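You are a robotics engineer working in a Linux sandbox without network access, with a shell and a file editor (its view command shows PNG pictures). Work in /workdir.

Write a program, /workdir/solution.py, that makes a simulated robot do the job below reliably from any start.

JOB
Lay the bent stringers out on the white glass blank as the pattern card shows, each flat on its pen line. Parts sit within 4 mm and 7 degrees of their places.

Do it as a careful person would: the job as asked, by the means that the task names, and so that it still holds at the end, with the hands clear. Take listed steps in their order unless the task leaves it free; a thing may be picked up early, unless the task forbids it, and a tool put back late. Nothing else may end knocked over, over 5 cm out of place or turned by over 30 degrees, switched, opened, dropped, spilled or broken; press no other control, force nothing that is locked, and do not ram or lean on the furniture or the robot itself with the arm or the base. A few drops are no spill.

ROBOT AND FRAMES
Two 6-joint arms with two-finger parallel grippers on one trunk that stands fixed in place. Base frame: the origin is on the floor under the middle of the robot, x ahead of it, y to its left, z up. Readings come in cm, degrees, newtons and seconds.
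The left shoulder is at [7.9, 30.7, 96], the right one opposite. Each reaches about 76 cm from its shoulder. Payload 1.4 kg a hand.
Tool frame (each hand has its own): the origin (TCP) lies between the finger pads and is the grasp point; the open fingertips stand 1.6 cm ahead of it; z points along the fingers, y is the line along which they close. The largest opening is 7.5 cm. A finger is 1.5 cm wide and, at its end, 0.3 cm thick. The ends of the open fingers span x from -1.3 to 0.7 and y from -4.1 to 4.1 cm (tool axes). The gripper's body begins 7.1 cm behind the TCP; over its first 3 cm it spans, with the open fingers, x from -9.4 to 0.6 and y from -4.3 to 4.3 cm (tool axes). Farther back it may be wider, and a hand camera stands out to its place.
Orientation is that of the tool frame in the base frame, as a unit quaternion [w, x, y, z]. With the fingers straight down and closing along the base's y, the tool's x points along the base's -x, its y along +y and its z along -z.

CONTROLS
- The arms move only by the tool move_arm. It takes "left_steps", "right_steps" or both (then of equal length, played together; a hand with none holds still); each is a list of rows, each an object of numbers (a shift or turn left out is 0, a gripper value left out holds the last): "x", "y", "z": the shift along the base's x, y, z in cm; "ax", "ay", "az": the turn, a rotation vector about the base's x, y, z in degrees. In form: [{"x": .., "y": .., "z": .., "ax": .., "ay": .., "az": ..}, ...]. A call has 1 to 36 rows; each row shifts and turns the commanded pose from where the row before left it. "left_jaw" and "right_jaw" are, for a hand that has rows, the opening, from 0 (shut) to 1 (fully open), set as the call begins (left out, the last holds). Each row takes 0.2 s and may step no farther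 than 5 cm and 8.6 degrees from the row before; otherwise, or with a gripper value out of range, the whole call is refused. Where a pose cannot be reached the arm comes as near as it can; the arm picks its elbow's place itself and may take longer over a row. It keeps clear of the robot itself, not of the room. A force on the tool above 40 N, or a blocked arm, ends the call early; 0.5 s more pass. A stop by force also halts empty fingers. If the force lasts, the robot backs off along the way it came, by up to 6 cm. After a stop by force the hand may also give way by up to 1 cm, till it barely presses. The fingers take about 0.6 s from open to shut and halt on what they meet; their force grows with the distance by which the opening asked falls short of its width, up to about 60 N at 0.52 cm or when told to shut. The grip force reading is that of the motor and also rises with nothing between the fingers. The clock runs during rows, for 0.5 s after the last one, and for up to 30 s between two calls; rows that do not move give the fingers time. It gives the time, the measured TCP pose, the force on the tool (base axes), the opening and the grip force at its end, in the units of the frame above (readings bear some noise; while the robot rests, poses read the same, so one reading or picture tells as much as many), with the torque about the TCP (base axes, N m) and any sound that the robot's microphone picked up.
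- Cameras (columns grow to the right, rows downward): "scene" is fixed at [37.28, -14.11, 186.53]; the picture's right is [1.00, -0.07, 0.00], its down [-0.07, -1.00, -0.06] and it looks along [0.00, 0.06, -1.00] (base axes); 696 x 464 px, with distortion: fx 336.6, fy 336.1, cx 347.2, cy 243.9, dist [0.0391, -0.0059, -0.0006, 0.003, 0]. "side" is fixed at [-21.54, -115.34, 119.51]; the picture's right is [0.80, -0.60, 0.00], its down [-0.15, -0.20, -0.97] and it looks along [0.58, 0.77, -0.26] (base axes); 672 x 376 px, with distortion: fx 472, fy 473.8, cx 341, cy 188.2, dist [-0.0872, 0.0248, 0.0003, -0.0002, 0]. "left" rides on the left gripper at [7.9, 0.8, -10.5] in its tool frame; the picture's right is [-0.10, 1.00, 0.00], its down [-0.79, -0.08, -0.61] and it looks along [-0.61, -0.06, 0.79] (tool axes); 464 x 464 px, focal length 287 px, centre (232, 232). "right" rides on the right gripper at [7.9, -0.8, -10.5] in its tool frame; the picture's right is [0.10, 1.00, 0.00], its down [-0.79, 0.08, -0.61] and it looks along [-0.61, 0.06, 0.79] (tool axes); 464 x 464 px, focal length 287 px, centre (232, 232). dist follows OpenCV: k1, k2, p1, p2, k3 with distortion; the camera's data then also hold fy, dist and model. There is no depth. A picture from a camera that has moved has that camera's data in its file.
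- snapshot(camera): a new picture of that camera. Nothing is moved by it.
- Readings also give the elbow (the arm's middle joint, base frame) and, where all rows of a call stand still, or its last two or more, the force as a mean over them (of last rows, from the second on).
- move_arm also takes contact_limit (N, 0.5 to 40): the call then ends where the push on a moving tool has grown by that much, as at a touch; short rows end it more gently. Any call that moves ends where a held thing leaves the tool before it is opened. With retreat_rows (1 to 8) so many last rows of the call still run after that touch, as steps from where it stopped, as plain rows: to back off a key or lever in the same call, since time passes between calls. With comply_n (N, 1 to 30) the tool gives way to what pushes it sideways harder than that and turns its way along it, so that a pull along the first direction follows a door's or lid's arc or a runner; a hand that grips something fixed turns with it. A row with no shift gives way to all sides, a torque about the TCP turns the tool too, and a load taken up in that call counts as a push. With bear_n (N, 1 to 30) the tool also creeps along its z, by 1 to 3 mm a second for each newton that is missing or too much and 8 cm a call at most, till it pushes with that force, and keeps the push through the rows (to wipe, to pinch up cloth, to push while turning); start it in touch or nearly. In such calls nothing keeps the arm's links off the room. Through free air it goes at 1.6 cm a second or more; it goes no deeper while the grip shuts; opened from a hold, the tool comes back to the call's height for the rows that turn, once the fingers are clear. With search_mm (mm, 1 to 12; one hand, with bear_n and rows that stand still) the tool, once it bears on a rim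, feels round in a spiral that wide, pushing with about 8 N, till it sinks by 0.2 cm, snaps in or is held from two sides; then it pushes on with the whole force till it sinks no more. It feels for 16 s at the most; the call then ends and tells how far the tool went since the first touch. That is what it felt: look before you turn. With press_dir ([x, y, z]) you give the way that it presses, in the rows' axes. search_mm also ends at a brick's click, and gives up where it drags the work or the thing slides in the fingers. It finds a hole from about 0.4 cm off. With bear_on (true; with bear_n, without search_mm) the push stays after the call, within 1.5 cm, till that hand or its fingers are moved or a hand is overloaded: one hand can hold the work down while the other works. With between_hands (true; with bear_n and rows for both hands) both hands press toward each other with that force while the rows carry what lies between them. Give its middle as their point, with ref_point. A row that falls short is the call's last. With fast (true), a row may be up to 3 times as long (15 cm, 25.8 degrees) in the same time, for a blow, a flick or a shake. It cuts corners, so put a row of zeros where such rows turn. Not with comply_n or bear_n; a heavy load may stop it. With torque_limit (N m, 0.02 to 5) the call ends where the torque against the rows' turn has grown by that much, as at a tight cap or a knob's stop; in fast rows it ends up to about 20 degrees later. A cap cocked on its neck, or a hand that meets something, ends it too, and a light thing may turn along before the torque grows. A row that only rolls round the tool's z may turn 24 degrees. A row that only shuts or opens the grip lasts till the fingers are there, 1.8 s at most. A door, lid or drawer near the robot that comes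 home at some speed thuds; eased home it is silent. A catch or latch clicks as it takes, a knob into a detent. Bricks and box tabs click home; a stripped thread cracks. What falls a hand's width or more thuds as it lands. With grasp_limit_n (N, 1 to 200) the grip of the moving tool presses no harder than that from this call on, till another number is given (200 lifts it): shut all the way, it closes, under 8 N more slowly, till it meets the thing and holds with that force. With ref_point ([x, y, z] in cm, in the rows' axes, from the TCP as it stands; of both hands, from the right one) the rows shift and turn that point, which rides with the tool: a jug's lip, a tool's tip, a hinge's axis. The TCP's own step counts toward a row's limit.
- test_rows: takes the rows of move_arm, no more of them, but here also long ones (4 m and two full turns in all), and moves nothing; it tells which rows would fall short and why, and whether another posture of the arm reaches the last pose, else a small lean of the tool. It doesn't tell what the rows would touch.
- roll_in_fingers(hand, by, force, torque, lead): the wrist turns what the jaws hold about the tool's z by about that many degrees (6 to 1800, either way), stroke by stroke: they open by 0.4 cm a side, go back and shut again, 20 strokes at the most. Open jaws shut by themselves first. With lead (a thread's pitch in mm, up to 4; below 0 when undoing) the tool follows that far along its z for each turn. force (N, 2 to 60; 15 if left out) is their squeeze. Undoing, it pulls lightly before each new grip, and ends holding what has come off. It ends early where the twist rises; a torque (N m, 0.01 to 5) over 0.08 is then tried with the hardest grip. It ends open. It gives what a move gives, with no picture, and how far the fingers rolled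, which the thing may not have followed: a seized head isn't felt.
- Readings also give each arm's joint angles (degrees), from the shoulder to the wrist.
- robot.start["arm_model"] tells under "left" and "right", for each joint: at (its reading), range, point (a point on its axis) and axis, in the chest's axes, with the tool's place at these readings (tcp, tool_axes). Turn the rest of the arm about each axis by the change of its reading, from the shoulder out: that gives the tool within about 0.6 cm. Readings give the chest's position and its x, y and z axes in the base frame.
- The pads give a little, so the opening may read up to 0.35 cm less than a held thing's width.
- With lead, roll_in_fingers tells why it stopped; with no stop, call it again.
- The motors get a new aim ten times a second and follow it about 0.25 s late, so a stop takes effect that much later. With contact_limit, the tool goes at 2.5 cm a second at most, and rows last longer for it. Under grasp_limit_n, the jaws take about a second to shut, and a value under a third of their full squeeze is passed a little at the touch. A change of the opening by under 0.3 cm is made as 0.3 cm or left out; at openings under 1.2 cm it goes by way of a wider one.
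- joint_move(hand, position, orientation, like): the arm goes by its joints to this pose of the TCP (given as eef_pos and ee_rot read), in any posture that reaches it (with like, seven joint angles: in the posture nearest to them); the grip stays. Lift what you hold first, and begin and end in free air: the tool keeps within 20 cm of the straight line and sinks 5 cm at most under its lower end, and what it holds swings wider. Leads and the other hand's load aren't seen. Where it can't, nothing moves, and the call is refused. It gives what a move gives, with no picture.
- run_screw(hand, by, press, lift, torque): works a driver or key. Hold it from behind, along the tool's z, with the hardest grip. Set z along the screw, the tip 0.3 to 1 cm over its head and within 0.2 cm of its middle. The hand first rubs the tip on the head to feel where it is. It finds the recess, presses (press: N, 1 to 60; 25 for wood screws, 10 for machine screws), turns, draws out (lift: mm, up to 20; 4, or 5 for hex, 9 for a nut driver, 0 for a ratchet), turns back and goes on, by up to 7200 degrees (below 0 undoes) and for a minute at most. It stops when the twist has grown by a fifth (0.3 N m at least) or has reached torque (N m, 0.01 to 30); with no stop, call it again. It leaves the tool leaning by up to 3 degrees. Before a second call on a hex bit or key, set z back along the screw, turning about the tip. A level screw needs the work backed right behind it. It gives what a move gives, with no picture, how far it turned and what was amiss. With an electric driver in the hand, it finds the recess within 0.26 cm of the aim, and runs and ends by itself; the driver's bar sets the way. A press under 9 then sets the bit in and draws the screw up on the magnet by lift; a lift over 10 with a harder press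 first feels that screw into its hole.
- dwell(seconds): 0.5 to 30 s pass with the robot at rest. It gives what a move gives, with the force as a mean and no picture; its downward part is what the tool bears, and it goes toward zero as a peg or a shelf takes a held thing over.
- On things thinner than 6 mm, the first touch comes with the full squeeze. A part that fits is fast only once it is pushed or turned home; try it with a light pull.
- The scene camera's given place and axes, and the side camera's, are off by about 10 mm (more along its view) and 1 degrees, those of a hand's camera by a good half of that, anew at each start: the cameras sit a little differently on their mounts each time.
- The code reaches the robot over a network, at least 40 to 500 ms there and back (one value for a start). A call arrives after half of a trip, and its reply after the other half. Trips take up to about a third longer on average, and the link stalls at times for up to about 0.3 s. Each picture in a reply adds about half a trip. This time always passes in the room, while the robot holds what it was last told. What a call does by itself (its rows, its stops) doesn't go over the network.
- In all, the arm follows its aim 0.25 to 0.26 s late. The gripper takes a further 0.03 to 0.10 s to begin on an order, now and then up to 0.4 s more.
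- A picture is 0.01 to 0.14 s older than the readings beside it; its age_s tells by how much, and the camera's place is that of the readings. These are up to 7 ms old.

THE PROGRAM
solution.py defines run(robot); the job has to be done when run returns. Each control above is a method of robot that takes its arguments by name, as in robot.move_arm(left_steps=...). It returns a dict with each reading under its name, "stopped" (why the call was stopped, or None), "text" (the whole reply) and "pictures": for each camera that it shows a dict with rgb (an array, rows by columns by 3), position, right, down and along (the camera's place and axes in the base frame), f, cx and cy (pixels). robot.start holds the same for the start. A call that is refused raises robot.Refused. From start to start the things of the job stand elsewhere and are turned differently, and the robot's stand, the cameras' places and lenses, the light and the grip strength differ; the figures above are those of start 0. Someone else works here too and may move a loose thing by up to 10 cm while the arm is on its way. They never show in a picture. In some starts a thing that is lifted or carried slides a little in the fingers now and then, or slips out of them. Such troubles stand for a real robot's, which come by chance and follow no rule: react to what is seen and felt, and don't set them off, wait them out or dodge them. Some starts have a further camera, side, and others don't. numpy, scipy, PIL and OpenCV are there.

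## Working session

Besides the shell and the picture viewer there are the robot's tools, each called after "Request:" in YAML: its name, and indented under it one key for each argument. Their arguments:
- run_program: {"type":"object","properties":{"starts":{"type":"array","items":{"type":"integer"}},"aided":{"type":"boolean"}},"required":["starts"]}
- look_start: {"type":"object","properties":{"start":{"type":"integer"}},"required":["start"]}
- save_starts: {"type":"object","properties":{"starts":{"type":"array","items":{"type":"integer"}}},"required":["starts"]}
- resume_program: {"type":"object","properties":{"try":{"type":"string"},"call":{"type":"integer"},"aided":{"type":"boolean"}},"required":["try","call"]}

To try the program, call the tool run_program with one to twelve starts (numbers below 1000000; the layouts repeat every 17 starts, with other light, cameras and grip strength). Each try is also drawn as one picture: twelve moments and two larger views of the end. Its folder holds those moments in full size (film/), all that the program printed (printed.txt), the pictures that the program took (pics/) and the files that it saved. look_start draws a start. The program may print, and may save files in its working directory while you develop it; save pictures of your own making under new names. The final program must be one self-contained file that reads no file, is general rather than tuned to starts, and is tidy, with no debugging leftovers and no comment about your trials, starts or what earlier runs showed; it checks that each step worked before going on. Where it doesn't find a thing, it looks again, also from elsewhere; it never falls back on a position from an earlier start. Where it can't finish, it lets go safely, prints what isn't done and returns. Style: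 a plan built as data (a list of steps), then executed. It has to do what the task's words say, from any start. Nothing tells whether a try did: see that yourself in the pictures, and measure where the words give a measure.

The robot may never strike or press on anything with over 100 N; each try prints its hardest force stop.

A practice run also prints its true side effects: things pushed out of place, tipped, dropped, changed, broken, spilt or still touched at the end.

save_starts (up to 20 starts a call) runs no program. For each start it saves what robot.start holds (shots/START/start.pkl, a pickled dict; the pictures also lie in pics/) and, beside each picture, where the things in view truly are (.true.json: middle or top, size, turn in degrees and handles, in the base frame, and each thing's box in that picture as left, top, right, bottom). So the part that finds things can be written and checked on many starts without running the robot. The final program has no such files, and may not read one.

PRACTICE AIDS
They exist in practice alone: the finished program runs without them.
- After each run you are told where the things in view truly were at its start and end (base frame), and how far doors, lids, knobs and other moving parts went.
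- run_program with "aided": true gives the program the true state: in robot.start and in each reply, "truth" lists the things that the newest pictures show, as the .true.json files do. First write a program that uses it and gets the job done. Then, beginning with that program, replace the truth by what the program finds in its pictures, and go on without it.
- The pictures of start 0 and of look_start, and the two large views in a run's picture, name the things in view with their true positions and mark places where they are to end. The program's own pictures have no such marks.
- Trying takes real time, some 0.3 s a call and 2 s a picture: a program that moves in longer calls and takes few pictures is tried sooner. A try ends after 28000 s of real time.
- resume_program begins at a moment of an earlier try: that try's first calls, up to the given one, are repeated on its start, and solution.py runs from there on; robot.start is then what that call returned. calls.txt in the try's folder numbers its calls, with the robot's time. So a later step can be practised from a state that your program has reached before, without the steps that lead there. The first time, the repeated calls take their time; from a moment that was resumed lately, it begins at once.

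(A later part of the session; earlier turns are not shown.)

```bash
cd /workdir/dev; cat p4_parts.py; cat p1_model.py
```

```text
# ------------------------------------------------------------ the stringers

CHANNEL = {"black": 0, "red": 1, "orange": 1, "green": 2, "blue": 3}
COLOURS = [(0.4, 0.9, 0.26), (2.27, 0.5, 0.18), (-1.92, 0.5, 0.22)]    # hue, its range, usual strength
UNSEEN = np.float32(200)
SHAPES = {kind: line - line.mean(0) for kind, line in PATTERN}


class Relief:
    """A map of the heights of the table, mat, blank, slabs and ribs; the card's ground counts as very high."""

    CELL, CORNER, SIZE = 0.1, np.array([0.0, -90.0]), (1000, 1700)

    def __init__(self, world):
        self.map = np.full(self.SIZE, TABLE, np.float32)
        for name in ("mat", "left", "right", "blank"):
            self.fixed = self.map.copy()
            if name in world.things:
                T = world.pose(name)
                self.fill(T, world.things[name].rim)
                for x, y, hx, hy in world.things[name].ribs:
                    self.fill(T, rectangle(hx, hy, RIB_HEIGHT, (x, y)))
        self.table = world.pose("mat") if "mat" in world.things else planar(*world.middle() - (4, 0), 0, TABLE)
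        self.card = world.card()
        self.fill(self.card, rectangle(25, CARD_HALF + 0.4, 30.0, (24.6, 0)))

    def cells(self, P):
        return (P[..., 1::-1] - self.CORNER[::-1]) / self.CELL

    def fill(self, T, rim):
        P, mask = apply(T, rim), np.zeros(self.SIZE, np.uint8)
        fill_hull(mask, self.cells(P))
        i, j = np.nonzero(mask)
        xy = np.c_[i, j] * self.CELL + self.CORNER
        self.map[i, j] = np.maximum(self.map[i, j], P[0, 2] - (xy - P[0, :2]) @ T[:2, 2] / T[2, 2])

    def height(self, P, heights=None):
        return sample(self.map if heights is None else heights, self.cells(np.asarray(P)), TABLE, True)


def plane_to_picture(view, corner, cell, z):
    """The homography from the cells (column along y, row along x) of a level grid to a hand camera's pixels."""
    K = np.array([[view.f[0], 0, view.centre[0]], [0, view.f[1], view.centre[1]], [0, 0, 1]])
    return K @ view.T[:3, :3].T @ np.c_[(0, cell, 0), (cell, 0, 0), np.r_[corner, z] - view.T[:3, 3]]


def mark_rods(view, relief):
    """Gives a located view, by colour and pixel, its evidence of a rod, how much that counts, and above what height."""
    size = view.log.shape[::-1]
    ground = np.full(view.log.shape, TABLE, np.float32)
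    walls = np.zeros(view.log.shape, np.uint8)
    for z in TABLE + np.arange(0.05, 3.0, 0.1):
        top = cv2.warpPerspective(relief.map, plane_to_picture(view, relief.CORNER, relief.CELL, z), size,
                                  flags=cv2.INTER_NEAREST, borderValue=TABLE)
        ground[top > z], walls[top > z] = z, top[top > z] > z + 0.13
    rays = view.rays()
    depth = (view.T[2, 3] - TABLE) / np.maximum(-rays[..., 2], 0.01)
    x, y, _ = apply(inv(relief.table), view.T[:3, 3] + rays * depth[..., None]).transpose(2, 0, 1)
    off_table = (x > TABLE_BACK) | (abs(y) > TABLE_HALF)
    ground[(ground > TABLE + 2.9) | (view.hidden > 0) | (depth > 46) | off_table] = UNSEEN
    low = ground < TABLE + 0.3
    steps = cv2.morphologyEx(ground, cv2.MORPH_GRADIENT, disc(3)) > 0.12
    walls[x < 0.3 - TABLE_FRONT] = 1
    view.ground = [np.where(cv2.dilate(walls | (steps & low), disc(2)) > 0, UNSEEN, ground)] + [ground] * 3

    rgb = view.rgb.astype(np.float32)
    logs = np.log(blur(rgb, 0.7) + 0.06 * np.percentile(rgb, 99) + 4)
    chroma = logs - np.roll(logs, -1, 2)
    chroma -= (cv2.medianBlur(np.clip(chroma * 100 + 128, 0, 255).astype(np.uint8), 21) - 127.5) / 100
    strength, hue = np.hypot(chroma[..., 0], chroma[..., 1]), np.arctan2(chroma[..., 1], chroma[..., 0])
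    colours = [strength / usual * np.clip(1 + (span - abs(wrap(hue - h))) / 0.4, 0, 1) for h, span, usual in COLOURS]
    grey = rgb.mean(2) + 3
    dark = (1 - grey / cv2.morphologyEx(blur(grey, 0.7), cv2.MORPH_CLOSE, disc(7))) / 0.6
    usual = cv2.medianBlur(np.clip(grey, 0, 255).astype(np.uint8), 15) + 0.5
    odd = abs(blur(grey, 0.4) - usual) / usual / 0.22
    width = np.clip(2 * ROD * view.f[0] / (depth - 1), 1, 6)
    view.rods = [ridges(e.astype(np.float32), width) for e in [np.where(low, odd, dark)] + colours]
    view.rods[0] *= np.clip(2 - blur(strength, 1.0) / 0.09, 0, 1)
    near = np.clip(1.7 - depth / 40, 0, 1)
    votes = [cv2.dilate(vote(e), disc(1)) for e in view.rods]
    view.yes = [(100 * near * v).astype(np.uint8) for v in votes]
    view.say = [(100 * near * (1 - 0.55 * low * (1 - votes[0]))).astype(np.uint8)] + [(100 * near).astype(np.uint8)] * 3


def ridges(image, width, sigma=1.5):
    """How much each pixel looks like the middle of a bright line that wide; 1 for a line of height 1."""
    smooth = blur(image, sigma)
    xx, yy, xy, x, y = (cv2.Sobel(smooth, -1, i, j, scale=s) for i, j, s in
                        ((2, 0, 0.25), (0, 2, 0.25), (1, 1, 0.25), (1, 0, 0.125), (0, 1, 0.125)))
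    root = np.hypot((xx - yy) / 2, xy)
    across, along = root - (xx + yy) / 2, -root - (xx + yy) / 2
    spread = sigma ** 2 + 0.9 + width ** 2 / 12
    height = (across - 0.5 * abs(along)) * spread ** 1.5 * 2.5 / width
    off_middle = np.hypot(x, y) / np.maximum(across, 1e-6)
    return (np.maximum(height, 0) * np.clip(1.6 - off_middle / 1.2, 0, 1)).astype(np.float32)


def vote(evidence):
    return np.clip((evidence - 0.25) / 0.3, 0, 1)


class Sweep:
    """For each colour, how well the views agree on a rod at each point above a rectangle of the table."""

    CELL, LEVELS, DOUBT = 0.17, 24, 0.25

    def __init__(self, views, low, high):
        self.origin = np.r_[low, TABLE + 0.1]
        rows, columns = ((np.asarray(high) - low) / self.CELL + 1).astype(int)
        self.agreed = np.zeros((4, rows, columns, self.LEVELS), np.float32)
        for level in range(self.LEVELS):
            z = self.origin[2] + level * self.CELL
            sums = np.zeros((6, rows, columns), np.uint16)
            for view in views:
                H = plane_to_picture(view, low, self.CELL, z)
                front = np.add.outer(H[2, 1] * np.arange(rows) + H[2, 2], H[2, 0] * np.arange(columns)) > 0
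                seen = [ground < z for ground in view.ground[:2]]
                for total, image, k in zip(sums, view.yes + view.say[:2], (0, 1, 1, 1, 0, 1)):
                    total += front * cv2.warpPerspective(image * seen[k], H, (columns, rows),
                                                         flags=cv2.WARP_INVERSE_MAP | cv2.INTER_LINEAR)
            self.agreed[..., level] = (sums[:4] / 100 + self.DOUBT) / (sums[[4, 5, 5, 5]] / 100 + 1)

    def cloud(self, channel):
        """The points at which the views agree best."""
        agreed = self.agreed[channel]
        found = agreed.max(2) > 0.56
        return np.c_[np.argwhere(found), agreed[found].argmax(1)] * self.CELL + self.origin

    def guesses(self, kind, count=40):
        """The best of parts laid through random triples of the cloud's points, two on one leg and one on the next."""
        cloud, shape, random = self.cloud(CHANNEL[kind]), SHAPES[kind], np.random.default_rng(0)
        if len(cloud) < 12:
            return []
        anchors = random.permutation(cloud)[:2500]
        near = cKDTree(anchors).query(anchors, 260, distance_upper_bound=5.5)[1]
        agreed = np.pad(self.agreed[CHANNEL[kind]], 1, constant_values=self.DOUBT)
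        samples = along_lines([shape], 0.3, 0.2)[0]
        scores, poses = np.zeros(len(anchors)), np.tile(np.eye(4), (len(anchors), 1, 1))
        bends = list(itertools.product(range(1, len(shape) - 1), (1, -1)))
        for k, order in bends * (120 // len(bends)):
            x, leg = unit(shape[k + order] - shape[k]), unit(shape[k - order] - shape[k])
            y = unit(leg - (leg @ x) * x)
            drawn = random.integers((near < len(near)).sum(1), size=(2, len(near)))
            b, c = anchors[near[np.arange(len(near)), drawn]] - anchors
            u = units(b)
            v = c - (c * u).sum(1, keepdims=True) * u
            along = (c * u).sum(1) - np.linalg.norm(v, axis=1) * (leg @ x) / (leg @ y)
            u, along = u * np.sign(-along)[:, None], -abs(along)
            T = poses_of(np.stack([u, units(v), np.cross(u, units(v))], 2), anchors + u * along[:, None])
            spaced = (np.linalg.norm(b, axis=1) > 1) & (np.linalg.norm(v, axis=1) > 0.8)
            some = np.flatnonzero(spaced & (abs(T[:, 2, 2]) > 0.6))
            T = T[some] @ inv(pose(np.c_[x, y, np.cross(x, y)], shape[k]))
            places = T[:, :3, :3] @ samples.T + T[:, :3, 3:] - self.origin[:, None]
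            cells = np.round(places / self.CELL).astype(int) + 1
            score = agreed[tuple(np.clip(cells[:, i], 0, agreed.shape[i] - 1) for i in range(3))].mean(1)
            better = score > scores[some]
            scores[some[better]], poses[some[better]] = score[better], T[better]
        left, parts = np.argsort(-scores)[:(scores > 0.42).sum()], []
        P = apply(poses, samples[::2])
        while len(left) and len(parts) < count:
            parts.append(Part(kind, poses[left[0]]))
            left = left[line_distance(P[left], parts[-1].line()).max(1) > 0.9]
        return parts


def line_distance(P, line):
    """The distance of points from a polyline."""
    a, d = line[:-1], np.diff(line, axis=0)
    D = np.asarray(P)[..., None, :] - a
    t = np.clip((D * d).sum(-1) / ((d * d).sum(-1) + 1e-9), 0, 1)
    return np.linalg.norm(D - t[..., None] * d, axis=-1).min(-1)


def rigid_fit(P, Q):
    """The pose that best carries the points P to Q."""
    u, _, v = np.linalg.svd((Q - Q.mean(0)).T @ (P - P.mean(0)))
    R = u @ np.diag([1, 1, np.linalg.det(u @ v)]) @ v
    return pose(R, Q.mean(0) - R @ P.mean(0))


def overhang(P, middle):
    """How far, seen from above, a point lies outside the hull of others; below zero inside."""
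    return -cv2.pointPolygonTest(cv2.convexHull(P[:, :2].astype(np.float32)), tuple(middle[:2]), True)


class Part:
    """A stringer and where it lies."""

    def __init__(self, kind, T):
        self.kind, self.T, self.shape = kind, T, SHAPES[kind]
        self.samples, self.ways, self.legs = along_lines([self.shape], 0.25, 0.35)
        self.merit, self.stale, self.fresh, self.target = 1.0, False, False, None

    def line(self):
        return apply(self.T, self.shape)

    def points(self):
        return along_lines([self.line()], 0.2, 0)[0]

    def distance(self, other):
        """How near two parts come to each other, seen from above."""
        return line_distance(self.points()[:, :2], other.line()[:, :2]).min()

    def height_over(self, other):
        """How much higher than another part this one is where they cross, or None."""
        P, Q = self.points(), other.points()
        far, k = cKDTree(Q[:, :2]).query(P[:, :2])
        return (P[:, 2] - Q[k, 2])[far < 0.3].max() if far.min() < 0.3 else None

    def rests_on(self, relief):
        """Whether the part could lie so: on top of things or under the blank, neither sunk nor afloat."""
        P = self.points()
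        afloat = (P[:, 2] - ROD - relief.height(P)).min() >= 0.9
        sunk = P[:, 2].min() <= TABLE - 0.9 or np.percentile(P[:, 2] - relief.height(P, relief.fixed), 20) <= -0.3
        return not afloat and not sunk

    def balanced(self, relief, others):
        """Whether the part's middle is borne by what it touches."""
        P = self.points()
        touching = P[:, 2] - relief.height(P) < ROD + 0.45
        for other in others:
            touching |= line_distance(P, other.line()) < 0.55
        return touching.any() and overhang(P[touching], P.mean(0)) < 0.8

    def seen_in(self, view, P):
        uv = view.project(P)
        return (sample(view.ground[CHANNEL[self.kind]], uv, UNSEEN, True) < P[:, 2] + 0.12) \
            & ((P - view.T[:3, 3]) @ view.T[:3, 2] > 3)

    def fit(self, views, reaches=(0.35, 0.2, 0.12), spread=(0.1, 0.1, 0.1, 0.3, 0.3, 0.3), frame=None):
        """Moves the part onto its lines in the views; the spread tells how far it may turn and shift in the frame."""
        frame = pose(None, self.T[:3, 3]) if frame is None else frame
        x, first = np.zeros(6), inv(frame) @ self.T
        for reach in reaches:
            H = np.diag(np.array(spread, float) ** -2)
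            g = H @ x
            P, ways = apply(self.T, self.samples), self.ways @ self.T[:3, :3].T
            for view in views:
                show = self.seen_in(view, P)
                if show.sum() < 3:
                    continue
                scale = view.f[0] / np.linalg.norm(P[show] - view.T[:3, 3], axis=1)
                pixels = np.maximum(reach * scale, 1.5)
                cut = Across(view, P[show], ways[show], int(pixels.max()) + 2, spread=1)
                response = sample(view.rods[CHANNEL[self.kind]], cut.places, 0).mean(2)
                offset, height = cut.peaks(response, response > 0.3, pixels)
                J = pixel_jacobian(view, view.T, P[show], cut.normal) @ adjoint(frame)
                w = vote(height) / (1 + (2 * offset / pixels) ** 2) / (0.4 + 0.002 * scale ** 2 * show.sum() ** 0.5)
                H += J.T @ (J * w[:, None])
                g -= J.T @ (w * offset)
            x -= np.linalg.solve(H, g)
            self.T = frame @ twist(x) @ first
        return self

    def track(self, view, spread, frame):
        """Finds the part in one view, within some spreads of its pose; gives the share of it that shows there."""
        steps = np.random.default_rng(0).normal(size=(6000, 6)) * np.linspace(0, 1.6, 6000)[:, None]
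        T = frame @ poses_of(Rotation.from_rotvec((steps * spread)[:, :3]).as_matrix(), (steps * spread)[:, 3:]) \
            @ inv(frame) @ self.T
        uv = view.project(apply(T, self.samples[::2]))
        evidence = blur(cv2.dilate(vote(view.rods[CHANNEL[self.kind]]), disc(1)), 1.0)
        evidence[view.hidden > 0] = 0.5
        self.T = T[np.argmax(sample(evidence, uv, 0.5).mean(1) - 0.006 * (steps ** 2).sum(1))]
        self.fit([view], (0.25, 0.15, 0.1), spread, frame)
        total, count = self.votes([view])
        shares = (np.bincount(self.legs, total) + 0.5) / (np.bincount(self.legs, count) + 1.0)
        return min(total.sum() / (count.sum() + 1.0), shares.min() + 0.3)

    def votes(self, views, taken=None):
        """For each sample point the views' votes for a rod, and all their votes."""
        P, k = apply(self.T, self.samples), CHANNEL[self.kind]
        sums = np.zeros((2, len(P)))
        for i, view in enumerate(views):
            show = self.seen_in(view, P)
            if show.any():
                uv = view.project(P)
                if taken is not None:
                    show &= sample(taken[i], uv, 1, True) == 0
                sums += [show * sample(image, uv, 0) / 100 for image in (view.yes[k], view.say[k])]
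        return sums

    def support(self, views, taken=None):
        """The length (cm) on each leg that the views bear out, and the whole length that they speak against."""
        total, count = self.votes(views, taken)
        agreed, weight = total / (count + 1e-6), np.minimum(count / min(len(views), 1.6), 1)
        return (0.25 * np.bincount(self.legs, weight * np.clip(agreed / 0.4 - 0.75, 0, 1)),
                0.25 * (weight * np.clip(1.5 - agreed / 0.4, 0, 1)).sum())


def find_parts(views, relief, low, high, known=()):
    """The stringers, besides the known ones, that the views show within a rectangle of the table."""
    sweep = Sweep(views, low, high)
    taken = [np.zeros(view.log.shape, np.uint8) for view in views]
    options = [guess.fit(views) for kind in SHAPES for guess in sweep.guesses(kind)]
    options = [part for part in options if part.rests_on(relief)]

    def merit(part):
        legs, against = part.support(views, taken)
        part.bent = np.sort(legs)[-2] > 0.7 and against < 0.3 * legs.sum()
        part.merit = (legs.sum() - 1.5 * against) / (0.25 * len(part.samples))
        return legs.sum() - 1.5 * against + 2 * part.bent - 2.5

    def take(part):
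        for view, mask in zip(views, taken):
            view.draw(mask, part.line(), 4)

    for part in known:
        take(part)
    chosen = []
    while options:
        merits = [merit(part) for part in options]
        best = options[int(np.argmax(merits))]
        if max(merits) > 0:
            chosen.append(best)
            take(best)
        options = [part for part, m in zip(options, merits) if m > 0 and part is not best]
    return [part for part in chosen if part.bent
            and (part.merit > 0.8 or part.balanced(relief, [p for p in [*chosen, *known] if p is not part]))]


# ------------------------------------------------- the things of the job

TABLE, TABLE_FRONT, TABLE_BACK, TABLE_HALF = 74.0, 18.3, 26.0, 54.5
IN_FRONT = np.array([42.0, -8.0])
ROD = 0.1
BLANK_HALF, BLANK_TOP, BLANK_THICK = 11.2, 11.15, 0.6
MAT_HALF, MAT_THICK = 13.0, 0.2
SLAB_HALF, SLAB_THICK, RIB_HEIGHT = (11.2, 10.8), 1.0, 0.7
RIBS = [[(x, 0, 0.3, 9.5) for x in (-8.5, -4.7, -0.9, 3.8, 8.6)],
        [(x, 0, 0.3, 9.5) for x in (-9.1, -6.6, -4.1)] + [(x, -4.75, 0.3, 5.25) for x in (0, 3.6)]
        + [(5.0, y, 4.0, 0.2) for y in (3.18, 3.98, 7.98, 8.78)]]
CARD_HALF, CARD_HEIGHT, CARD_LEAN = 21.0, 29.7, math.radians(15)


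def flat(points, z=0.0):
    points = np.asarray(points, float)
    return np.c_[points, np.full(len(points), z)]


def rectangle(hx, hy, z=0.0, centre=(0, 0)):
    """Closed outline, anticlockwise."""
    return flat(np.array([[hx, hy], [-hx, hy], [-hx, -hy], [hx, -hy], [hx, hy]]) + centre, z)


def pen_lines():
    """The pattern of the card in the blank's frame: (kind, polyline)."""
    lines = []
    for quarter in range(4):
        turn = rz(quarter * np.pi / 2)
        for kind, c in (("black", 3.6), ("red", 6.0)):
            lines.append((kind, flat([[10.4, c], [c, c], [c, 10.4]]) @ turn.T))
    for s in (1, -1):
        lines.append(("green", s * flat([[-1.4, 10.4], [-1.4, 5.8], [1.4, 5.8], [1.4, 10.4]])))
        lines.append(("orange", s * flat([[-2, -4], [-2, 2.2], [0.4, 2.2]])))
        lines.append(("blue", s * flat([[-10.4, 1], [-8.8, -1], [-7.2, 1], [-5.6, -1], [-4, 1]])))
    return lines


PATTERN = pen_lines()


def along_lines(lines, step, margin):
    """Evenly spaced points on polylines, with their directions and the number of their leg."""
    points, ways, legs = [], [], []
    for line in lines:
        for a, b in zip(line, line[1:]):
            length = np.linalg.norm(b - a)
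            t = np.linspace(margin, length - margin, max(2, round((length - 2 * margin) / step) + 1))
            points.append(a + t[:, None] * unit(b - a))
            ways.append(np.tile(unit(b - a), (len(t), 1)))
            legs.append(np.full(len(t), len(legs)))
    return np.vstack(points), np.vstack(ways), np.concatenate(legs)


PEN = along_lines([line for _, line in PATTERN], 0.5, 0.35)[:2]
```

```bash
cd /workdir/dev; sed -n 1,300p p7_job.py
```

```text
# ------------------------------------------------------------------ the job

# Where a hand looks from: ahead of and outward from the middle of a place, and from which direction (degrees).
SURVEY = [(0, -5, 0), (0, 8, -70), (-7, 14, -35), (8, 14, 20), (-6, 28, 0), (7, 27, -90), (-11, 38, 35), (-3, 46, -30),
          (10, 44, 10), (15, 33, 50), (17, 18, -20), (3, 30, 80), (-12, 22, -80), (-10, 3, -40), (11, 0, -45)]
OVERVIEW = [(ahead, out, turn) for out in (4, 22, 40) for ahead, turn in ((-6, 0), (4, -45))]
CLOSE_LOOK = [(0, 0, 0), (1, -1, -75), (-1, 1, 75), (0, 0, -35)]
WIDE_LOOK = [(6, 6, 10), (5, -6, -70), (-6, -6, -20), (-5, 6, 70), (0, 0, 40), (0, 0, -45)]
BLANK_LOOK = [(-3, 3, 20), (4, 4, -25), (0, 1, -80)]
# Shift and turn (degrees) up to which a part counts as laid: at first, when laid often, and with the blank aside.
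GOOD, FAIR, ROUGH = (0.24, 4.0), (0.32, 5.5), (0.7, 9.0)
# How far a part may have turned and shifted since it was last seen: loose, just laid, and in the fingers.
LOOSE = (0.03, 0.03, 0.08, 0.35, 0.35, 0.05)
LAID = (0.005, 0.005, 0.08, 0.3, 0.3, 0.02)
HELD = (0.2, 0.08, 0.015, 0.35, 0.04, 0.08)
SQUEEZE, SURE = 18.0, 0.7


class Moved(Trouble):
    """The blank or a slab does not show where it is thought to be."""

    def __init__(self, name):
        super().__init__(f"the {name if name == 'blank' else name + ' slab'} is not where it was")
        self.name = name


class Job:
    """What the robot knows of the work, and the steps that do it."""

    def __init__(self, robot):
        self.robot = robot
        self.world = World({hand: inv(read_pose(robot.start, hand)) @ View(robot.start["pictures"][hand]).T
                            for hand in SIDE})
        self.arms = {hand: Arm(robot, self.world, hand) for hand in SIDE}
        self.parts, self.misses, self.tries, self.parkings = [], [], [0] * len(PATTERN), 0
        self.relief = self.blank = self.home = self.unseen = self.held = None
        self.poses, self.just_sought, self.checked, self.surveys = {}, set(), False, 0

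    # What is known

    def line(self, target):
        """Where the rod's middle belongs for one of the pattern's lines."""
        return apply(self.blank, PATTERN[target][1] + (0, 0, ROD))

    def aside(self):
        far, angle = gap(self.blank, self.home)
        return far > 2.5 or angle > 12

    def laid(self, limit=None):
        """The parts that lie on their lines, by line."""
        limits = [limit or (ROUGH if self.aside() else GOOD if tries < 3 else FAIR) for tries in self.tries]
        return {target: part for target, (kind, _) in enumerate(PATTERN) for part in self.parts
                if part.kind == kind and not part.stale and math.dist(part.T[:3, 3], self.line(target).mean(0)) < 1.2
                and np.all(np.less(misfit(part, self.line(target)), limits[target]))}

    def free_lines(self):
        laid = self.laid()
        return [target for target in range(len(PATTERN)) if target not in laid]

    def loose(self):
        """The parts that are still wanted for a line and have not been given up."""
        laid, wanted = self.laid().values(), [PATTERN[target][0] for target in self.free_lines()]
        return [part for part in self.parts if part not in laid and part.kind in wanted
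                and len(self.misses_at(part)) < (6 if part.merit > SURE else 2)]

    def lacking(self, kind):
        known = sum(part.kind == kind and part.merit > SURE and len(self.misses_at(part)) < 3 for part in self.parts)
        return known < sum(k == kind for k, _ in PATTERN)

    def pinned(self, part):
        P = apply(inv(self.blank), part.points())
        under = abs(P[:, :2]).max(1) < BLANK_HALF - 0.15
        return under.any() and P[under, 2].max() < -0.35

    def off_blank(self, P):
        return min(beyond_blank(B, P).min() for B in (self.blank, self.home))

    def in_the_way(self, part):
        """Whether the part lies on the blank, or where the blank is to go back to."""
        return self.off_blank(part.points()) < 0.3 and not self.pinned(part)

    def others(self, part):
        return [other for other in self.parts if other is not part]

    def misses_at(self, part):
        return [tool for kind, tool in self.misses
                if kind == part.kind and line_distance(tool[:2, 3], part.line()[:, :2]) < 2]

    def carrier(self, part):
        """The name of the blank or slab that a part wholly lies on, or None."""
        for name, T in self.poses.items():
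            P = apply(inv(T), part.line())
            if abs(P[:, :2]).max() < BLANK_HALF and P[:, 2].max() > -0.35:
                return name
        return None

    def follow_things(self):
        """Takes over the blank's and slabs' poses from the world's model; the parts that lie on them go along."""
        now = {name: self.world.pose(name) for name in MOVABLE}
        for part, name in zip(self.parts, map(self.carrier, self.parts)):
            if name:
                part.T = now[name] @ inv(self.poses[name]) @ part.T
        self.poses, self.blank = now, now["blank"]

    # Looking

    def use(self, hand):
        """The arm, once the other one is out of its way."""
        for arm in self.arms.values():
            if arm.hand != hand and gap(arm.tool(), arm.rest)[0] > 4:
                arm.travel(arm.rest, JAW)
        return self.arms[hand]

    def tour(self, hand, middle, stations, distance):
        """Pictures from stations round a place."""
        arm, views = self.use(hand), []
        for ahead, out, azimuth in stations:
            target = np.r_[middle[:2] + (ahead, SIDE[hand] * out), TABLE + 1]
            T = arm.look_pose(target, distance, SIDE[hand] * math.radians(azimuth))
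            if T is not None:
                with contextlib.suppress(FellShort):
                    arm.travel(T, JAW)
                    views.append(arm.picture())
        return views

    def both_tour(self, middle, stations, distance):
        away_first = sorted(SIDE, key=lambda hand: -gap(self.arms[hand].tool(), self.arms[hand].rest)[0])
        return [view for hand in away_first for view in self.tour(hand, middle, stations, distance)]

    def locate(self, view):
        """Works out where a view was taken from, and follows small shifts of things; gives how their edges fit."""
        rods, P = [part.line() for part in self.parts], apply(self.blank, PEN[0])
        bare = np.all([line_distance(P, line) > 0.45 for line in rods] + [np.ones(len(P))], 0)
        self.world.things["blank"].pen = [a[bare] for a in PEN]
        fix = self.world.locate(view, TRIALS, rods)
        note("locate", view, fix)
        if not any(astray(*fix.fit[name], 60, 0.5) for name in MOVABLE):
            self.world.learn(fix)
            self.follow_things()
        return fix.fit

    def look(self, arm, at_blank=False):
        """A located picture from where the arm stands; the arm is aimed by it from then on."""
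        view = arm.picture()
        fit, due = self.locate(view)["blank"]
        if at_blank and (astray(fit, due) or astray(fit, due, 12, 0.15)):
            raise Moved("blank")
        arm.error = view.T @ inv(self.world.mount(arm.hand)) @ inv(self.world.tool(arm.hand, view.joints))
        self.relief = Relief(self.world)
        mark_rods(view, self.relief)
        note("look", view)
        return view

    def take_in(self, views, middle, reach):
        """Brings what is known of the parts within a rectangle into line with the located views."""
        self.relief, laid = Relief(self.world), self.laid().values()
        for view in views:
            mark_rods(view, self.relief)

        def inside(part):
            return np.all(abs(part.T[:2, 3] - middle[:2]) < reach)

        def borne_out(part):
            legs, against = (part.fit(views, spread=LAID) if part in laid else part.fit(views)).support(views)
            return against < 0.2 * legs.sum() + 0.3 and (part not in laid or legs.sum() > 2)

        kept = [part for part in self.parts if not inside(part) or not part.stale and borne_out(part)]
        found = find_parts(views, self.relief, middle[:2] - reach - 5, middle[:2] + reach + 5,
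                           [part for part in kept if not part.stale])
        self.parts = found + [old for old in kept if not old.stale or not any(
            new.kind == old.kind and gap(new.T, old.T)[0] < 2.5 for new in found)]
        for part in self.parts:
            part.fresh = inside(part) and np.max(reach) < 7
        for part in found:
            part.stale = part.merit < SURE and not part.fresh
        note("parts", self, views)

    def study(self, views, middle, reach):
        """Makes sure that the blank and the slabs lie where they did, and takes in what the views show."""
        fits = [self.locate(view) for view in views]
        for name in MOVABLE:
            if fits and name not in self.just_sought and astray(*np.sum([fit[name] for fit in fits], 0), 100):
                raise Moved(name)
        self.take_in(views, middle, np.array(reach))

    def seek(self, part):
        """Looks closely where a part was, and farther round if it has gone."""
        middle, hand = part.T[:3, 3], "left" if part.T[1, 3] > 0 else "right"
        self.study(self.tour(hand, middle, CLOSE_LOOK, 20), middle, 5)
        if part.merit < SURE:
            self.misses.append((part.kind, pose(None, part.line()[1])))
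        elif self.lacking(part.kind) and not any(p.kind == part.kind and p.fresh for p in self.loose()):
            self.study(self.tour(hand, middle, WIDE_LOOK, 25), middle, 13)

    def find(self, name, guess, reach):
        """Finds the blank or a slab anew, within some cm of a guess, and looks over what lies on and round it."""
        middle = guess[:3, 3]
        views = self.tour(name, middle, WIDE_LOOK, 27) if name in SIDE else self.both_tour(middle, BLANK_LOOK, 27)
        for view in views:
            self.world.hide_robot(view, 3)
        T, score = refine_search(self.world, name, views, guess, (reach, reach), np.linspace(-3, 3, 15) * reach)
        note("find", name, T[:3, 3], score)
        if score > 0.45:
            self.world.move(name, T)
            self.follow_things()
        elif name == "blank":
            raise Moved(name)
        for view in views + views:
            self.locate(view)
        self.just_sought.add(name)
        self.study(views, self.poses[name][:3, 3], 14)

    # Planning the moves

    def moves_to_lines(self, grasps, free, others):
        """For each free line the best move that lays the part on it, clear of the other parts, or None."""
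        moves = []
        for target in free:
            goals = [goal for goal in ways_to_lie(grasps.part, self.line(target))
                     if all(goal.distance(other) > 0.7 or self.pinned(other) for other in others)]
            for goal in goals:
                goal.target = target
            moves.append(grasps.best(goals, others))
        return moves

    def parking_move(self, grasps, free):
        """The best move that sets a part down out of the way, where it can be taken again for a free line."""
        part, others, moves = grasps.part, self.others(grasps.part), []
        clearing, aside, laid = self.in_the_way(part), self.aside(), list(self.laid().values())

        def allowed(P):
            return ((not clearing and not aside or self.off_blank(P) > 2)
                    and all(line_distance(P[:, :2], other.line()[:, :2]).min() > 1.6 for other in others))

        for goal in parking_places(part, self.relief, allowed):
            move = grasps.best([goal], others)
            onward = move and cheapest(self.moves_to_lines(Grasps(goal, others, self.relief, []), free, laid))
            if onward or move and clearing:
                moves.append(move._replace(cost=move.cost + (onward.cost if onward else 10) + 3))
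                if len(moves) == 15:
                    break
        return cheapest(moves)

    def lateness(self, part):
        """What speaks for leaving a part till later: others lie on it, it is in nobody's way, or it is doubtful."""
        heights = [other.height_over(part) for other in self.others(part) if not self.pinned(other)]
        return (sum(np.interp(h, (-0.1, 0.15), (0, 12)) for h in heights if h is not None)
                + 6 * (not self.in_the_way(part)) + self.doubt(part))

    def doubt(self, part):
        return 40 * max(0, SURE - part.merit) + 2 * len(self.misses_at(part))

    def next_move(self):
        """The move to make next, or None if no known part can be brought nearer to its place."""
        self.relief, laid, options = Relief(self.world), self.laid(), []
        for kind in SHAPES:
            free = [t for t, (k, _) in enumerate(PATTERN) if k == kind and t not in laid and self.tries[t] < 8]
            loose = [part for part in self.loose() if part.kind == kind and not self.pinned(part)]
            if free and loose:
                grasps = [Grasps(part, self.others(part), self.relief, self.misses_at(part)) for part in loose]
                table = [self.moves_to_lines(g, free, self.others(g.part)) for g in grasps]
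                costs = np.array([[(move.cost if move else 12) + self.doubt(part)
                                   - 4 * (misfit(part, self.line(t))[0] < 1.5)
                                   for t, move in zip(free, moves)] for part, moves in zip(loose, table)])
                options += [(self.lateness(loose[i]) + min(costs[i, j], 5.5), grasps[i], table[i][j], table[i], free)
                            for i, j in zip(*linear_sum_assignment(costs))]
        for _, grasps, move, moves, free in sorted(options, key=lambda option: option[0]):
            if move is None or move.cost > 5:
                move, unhindered = cheapest(moves), cheapest(self.moves_to_lines(grasps, free, list(laid.values())))
                awkward = not unhindered or unhindered.cost > 5
                if self.parkings < 14 and (awkward or not move and self.in_the_way(grasps.part)):
                    move = cheapest([move, self.parking_move(grasps, free)])
            if move:
                return move
        return None

    # Moving one part

    def open_up(self, arm, T):
        """The opening that gives the camera the best view and still has room."""
        return JAW if arm.room([T])[0] > 1 else 3.5

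    def check_hold(self, arm, part):
        if not 0.1 < arm.opening < 0.34:
            raise Trouble(f"the fingers do not hold the {part.kind} stringer; they are {arm.opening:.2f} cm apart")

    def pick(self, arm, move):
        """Pinches the part and lifts it; gives its pose in the tool and the frame of the pinch."""
        part, planned = move.part, move.part.T
        above = arm.cleared(raised(move.tool, HOVER))
        arm.travel(above, self.open_up(arm, above))
        view = self.look(arm)
        share = part.track(view, LOOSE, pose(None, part.T[:3, 3]))
        note("pick", self, move, share, gap(planned, part.T))
        if share < 0.75 and not part.fresh:
            part.T, part.stale = planned, True
            raise Trouble(f"the {part.kind} stringer is not where it was")
        if share < 0.5:
```

```bash
cd /workdir/dev; sed -n 300,600p p7_job.py
```

```text
        if share < 0.5:
            part.T = planned
        tool, pinch = (part.T @ inv(planned) @ T for T in (move.tool, move.grip))
        self.misses.append((part.kind, tool))
        for other in self.others(part):
            height = other.height_over(part)
            other.stale |= height is not None and height > -0.1 and not self.pinned(other)
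            other.fresh = False
        part.stale, self.checked, self.just_sought = True, False, set()
        arm.jaws(move.opening)
        arm.slide(raised(tool, 1.4))
        arm.settle(raised(tool, 1.2), 0.2, 2)
        if move.pressed:
            arm.touch_down(tool)
        else:
            arm.nudge(tool, 0.6)
            arm.settle(tool, 0.15, 3)
        arm.jaws(0, SQUEEZE)
        note("shut", arm, tool)
        self.check_hold(arm, part)
        along = (inv(pinch) @ arm.tool() @ inv(tool) @ pinch)[0, 3]
        grip, pinch = inv(tool) @ pinch @ pose(None, (-along, 0, 0)) @ inv(pinch) @ part.T, inv(tool) @ pinch
        arm.load, self.held = apply(grip, part.shape), (arm, part, grip)
        arm.slide(raised(tool, 1.5), 0.5, still=0)
        arm.slide(arm.cleared(raised(tool, HOVER), 0), still=0)
        self.check_hold(arm, part)
        self.misses.pop()
        return grip, pinch

    def lay_pose(self, arm, goal, grip, planned):
        """The tool's pose that holds the part just over its goal, as level as the arm can."""
        for share in (1, 0.6, 0.3, 0):
            R = between(planned, goal.T @ inv(grip), share)[:3, :3]
            lack = goal.T[:3, :3] @ (R @ grip[:3, :3]).T
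            R = rz(math.atan2(lack[1, 0] - lack[0, 1], lack[0, 0] + lack[1, 1])) @ R
            T = pose(R, goal.T[:3, 3] - R @ grip[:3, 3])
            lowest = np.vstack([apply(T, fingertips(LET_GO)), apply(T @ grip, goal.shape) - (0, 0, ROD)])
            T = raised(T, DROP - ROD - (apply(inv(goal.T), lowest)[:, 2] * np.sign(goal.T[2, 2])).min())
            if ik(arm.hand, arm.aim(T))[1] > 0.22 and R[2, 2] < -0.6 and arm.room([T], LET_GO)[0] > 0:
                break
        return T

    def place(self, arm, move, grip, pinch):
        """Carries the held part over its goal, aims by what the camera shows, lets it go and sees how it lies."""
        part, goal, before = move.part, move.goal, self.blank
        planned, on_blank = goal.T @ inv(grip), inv(before) @ goal.T
        T = self.lay_pose(arm, goal, grip, planned)
        arm.travel(arm.cleared(raised(T, HOVER), 0), onward=raised(T, 2.0))
        for attempt in range(5):
            self.check_hold(arm, part)
            part.T = arm.tool() @ grip
            view = self.look(arm, goal.target is not None)
            part.T = arm.tool() @ grip
            share = part.track(view, np.multiply(HELD, 0.4 if attempt else 1), arm.tool() @ pinch)
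            if share < 0.6:
                part.T = arm.tool() @ grip
                share = part.track(view, np.multiply(HELD, 2.5), arm.tool() @ pinch)
            if share > 0.5:
                grip = inv(arm.tool()) @ part.T
            if goal.target is not None:
                goal.T = self.blank @ on_blank
            T = self.lay_pose(arm, goal, grip, planned)
            off = (arm.tool() @ grip - T @ grip)[:3, 3]
            note("hover", arm, share, off, gap(arm.tool(), T), grip)
            allowed = 0.4 if goal.target is None else 0.12 + 0.02 * attempt
            if np.linalg.norm(off[:2]) < allowed and off[2] < 0.2 and gap(arm.tool(), T)[1] < 2.5 or attempt == 4:
                break
            if off[2] > 0.8:
                arm.nudge(raised(T, 0.4))
            arm.settle(T, 0.08, 3)
        arm.jaws(LET_GO, SQUEEZE)
        arm.load, self.held, part.T = arm.load[:0], None, goal.T
        above = arm.cleared(raised(T, HOVER))
        arm.nudge(raised(arm.tool(), 1.2), 0.5, still=0)
        arm.slide(above, still=0)
        arm.jaws(self.open_up(arm, above))
        view = self.look(arm)
        share = part.track(view, LOOSE if goal.target is None else LAID, pose(None, part.T[:3, 3]))
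        part.stale, part.fresh, part.merit = share < 0.7, False, 1.0
        note("laid", self, move, share)

    def transfer(self, move):
        arm = self.use(move.hand)
        grip, pinch = self.pick(arm, move)
        if move.goal.target is None:
            self.parkings += 1
        else:
            self.tries[move.goal.target] += 1
        self.place(arm, move, grip, pinch)

    def let_go(self):
        """Sets down what the fingers hold, opens them and lifts them clear."""
        if self.held:
            (arm, part, grip), self.held = self.held, None
            part.T, low = arm.tool() @ grip, np.vstack([underside(LET_GO, 0.3), arm.load])
            if arm.opening > 0.1:
                arm.slide(raised(arm.tool(), 0.3 - headroom(arm.tool()[None], low, self.relief)[0]))
            part.T = raised(part.T, self.relief.height(part.points()).max() + ROD - part.T[2, 3])
        for arm in self.arms.values():
            arm.load = arm.load[:0]
            if arm.opening < LET_GO - 0.2:
                arm.jaws(LET_GO, SQUEEZE)
            if gap(arm.cleared(arm.tool()), arm.tool())[0] > 0.6:
                arm.slide(arm.cleared(arm.tool()), 1.0)

    def attempt(self, action, *details):
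        """Does something; after a trouble it lets go, finds the blank again if need be, and tells so."""
        try:
            return action(*details)
        except Exception as trouble:
            print("Trouble:", trouble)
            try:
                self.let_go()
                if isinstance(trouble, Moved):
                    aside = self.aside()
                    self.find(trouble.name, self.poses[trouble.name], 12)
                    self.home = self.home if aside else self.blank
            except Exception as further:
                print("Trouble:", further)
            return False

    def advance(self):
        """Makes the next move, or takes the look that it needs; tells whether nothing is left to do."""
        move = self.next_move()
        for part in self.loose():
            if part.stale and (not move or part is move.part or self.in_the_way(part)):
                self.seek(part)
                return False
        if move:
            self.transfer(move)
        return not move

    # Moving the blank

    def aside_pose(self):
        """The place for the blank that bares the most of what it has hidden so far, or None."""
        (x, y, _), turn, options = self.home[:3, 3], heading(self.blank), []
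        loose = np.vstack([part.points() for part in self.loose() if part.merit > SURE] + [np.zeros(3)])
        for dx, dy in itertools.product(np.arange(-12, 5, 1.5), np.arange(-33, 34, 1.5)):
            B = planar(x + dx, y + dy, turn, TABLE + 1.5)
            corners, bared = apply(B, blank_grid(5)), (beyond_blank(B, self.unseen) > 1.5).sum()
            on_card = apply(inv(self.relief.card), corners)
            if (bared > 5 and corners[:, 0].min() > BEAM[1, 0] + 0.5 and beyond_blank(B, loose).min() > 0.5
                    and not ((on_card[:, 0] > -1.5) & (abs(on_card[:, 1]) < CARD_HALF + 2)).any()):
                pitches = [hold_pitch(hand, (self.blank, B), self.relief.card) for hand in SIDE]
                if None not in pitches:
                    options.append((bared - 150 * sum(map(abs, pitches)) - 2 * abs(dx) - 0.1 * abs(dy), x + dx, y + dy))
        resting = (resting_blank(x, y, turn, self.relief) for _, x, y in sorted(options, reverse=True)[:80])
        return next((B for B, firm in resting if firm), None)

    def carry_blank(self, goal):
        """Squeezes the blank between both hands, lifts it and sets it down at the goal."""
        pitches = {arm: hold_pitch(hand, (self.blank, goal), self.relief.card) or 0.0
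                   for hand, arm in self.arms.items()}
        self.stand_aside()
        for arm, pitch in pitches.items():
            arm.travel(raised(blank_hold(self.blank, arm.hand, pitch, 1.0), 4), JAW)
        for arm in pitches:
            self.look(arm, at_blank=True)
        start, self.checked = self.blank, False
        shares = np.linspace(0, 1, int(gap(start, goal)[0] / 3) + 2)
        way = [low_pose(between(start, goal, share), self.relief) for share in (0, *shares, 1)]
        clasp, at, doubt = Clasp(pitches, self.relief), start, 7
        try:
            clasp.squeeze(start)
            for B in way:
                clasp.carry(B)
                at = B
            clasp.release(goal)
            doubt = 3
        except Trouble as trouble:
            print("Trouble:", trouble)
            goal = resting_blank(*at[:2, 3], heading(at), self.relief)[0]
        slide({arm: raised(arm.reading, 4) for arm in pitches}, 1.0)
        self.find("blank", goal, doubt)

    # The steps of the plan; each tells whether it worked

    def stand_aside(self):
        self.let_go()
        for arm in self.arms.values():
            arm.travel(arm.rest, JAW)
        return True

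    def find_bench(self):
        """Finds the blank and the two slabs roughly, in the fixed camera's picture or else in the hands'."""
        layout = find_layout([View(self.robot.snapshot(camera="scene")["pictures"]["scene"])])
        if layout is None:
            views = self.both_tour(IN_FRONT, OVERVIEW, 32)
            for view in views:
                self.world.hide_robot(view, 22)
            layout = find_layout(views)
        for name, (x, y, turn) in zip(("left", "blank", "right"), layout or ()):
            T = planar(x, y, turn - np.pi / 2, TABLE + (0.85 if name == "blank" else SLAB_THICK))
            self.world.put(name, blank_at(T, pen=False) if name == "blank" else slab_at(T))
        return layout is not None

    def survey(self):
        """Looks over the whole table, and works out where everything is."""
        views = self.both_tour(self.world.middle(), SURVEY, 26)
        build_world(self.world, views)
        self.follow_things()
        self.home, self.unseen = self.blank, apply(self.blank, blank_grid(1.0))
        self.take_in(views, self.world.middle() + (2.5, 0), np.array([19.5, 49]))
        return bool(self.parts)

    def lay_out(self):
        """Lays all the parts that are known and free on their lines."""
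        return any(self.attempt(self.advance) for _ in range(60))

    def look_closely(self):
        """Looks closely at the parts for which there was no move, and lays out what can then be taken."""
        for part in self.loose():
            if not self.pinned(part):
                self.seek(part)
        return self.lay_out()

    def look_again(self):
        """If lines are free, and not for want of pinned parts, looks over the table anew and lays out what shows."""
        if not self.free_lines() or len(self.unseen) and any(map(self.pinned, self.parts)):
            return True
        self.surveys += 1
        stations = [(ahead + 2 * (-1) ** self.surveys, out + 2, -azimuth) for ahead, out, azimuth in SURVEY]
        self.study(self.both_tour(self.world.middle(), stations, 24), self.world.middle() + (2.5, 0), (19.5, 49))
        return self.lay_out()

    def uncover(self):
        """While lines are bare, sets the blank aside and lays out what lay under it."""
        for _ in range(3):
            hidden = any(map(self.pinned, self.parts)) or any(map(self.lacking, SHAPES))
            goal = self.aside_pose() if hidden and len(self.laid(ROUGH)) < len(PATTERN) else None
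            if goal is None:
                break
            self.carry_blank(goal)
            self.study(self.both_tour(self.home[:3, 3], WIDE_LOOK[:4], 24), self.home[:3, 3], 14)
            self.lay_out()
            self.unseen = self.unseen[beyond_blank(self.blank, self.unseen) < 1.5]
        return not self.aside() or len(self.laid(ROUGH)) == len(PATTERN) or self.look_again()

    def put_back(self):
        """Returns the blank to where it lay."""
        if self.aside():
            self.carry_blank(planar(*self.home[:2, 3], heading(self.home), TABLE + MAT_THICK + BLANK_THICK))
            self.unseen = apply(self.home, blank_grid(1.0))
        return not self.aside()

    def check(self):
        """Looks at the laid parts from all sides, and sets right those that are off."""
        if not self.checked:
            self.study(self.both_tour(self.blank[:3, 3], BLANK_LOOK, 22), self.blank[:3, 3], 13)
            self.checked = True
            note("check", self)
        return self.lay_out()

    def done(self):
        return self.checked and not self.aside() and not self.free_lines()


PREPARE = [("move the hands aside", Job.stand_aside),
           ("find the blank and the slabs", Job.find_bench),
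           ("survey the table", Job.survey)]
WORK = [("lay the stringers out", Job.lay_out),
        ("look closely at stringers that are left", Job.look_closely),
        ("look again for missing stringers", Job.look_again),
        ("fetch stringers from under the blank", Job.uncover),
        ("put the blank back", Job.put_back),
        ("check the pattern", Job.check)]
PLAN = PREPARE + 5 * WORK


def run(robot):
    job = Job(robot)
    for name, step in PLAN:
        if job.done():
            break
        note("STEP", name)
        if not any(job.attempt(step, job) for _ in range(3)):
            print("Not done:", name)
            if (name, step) in PREPARE:
                break
    job.attempt(job.stand_aside)
    note("end", job)
    if job.blank is not None:
        for target in job.free_lines():
            print(f"Not done: one of the {PATTERN[target][0]} lines has no stringer on it")
```

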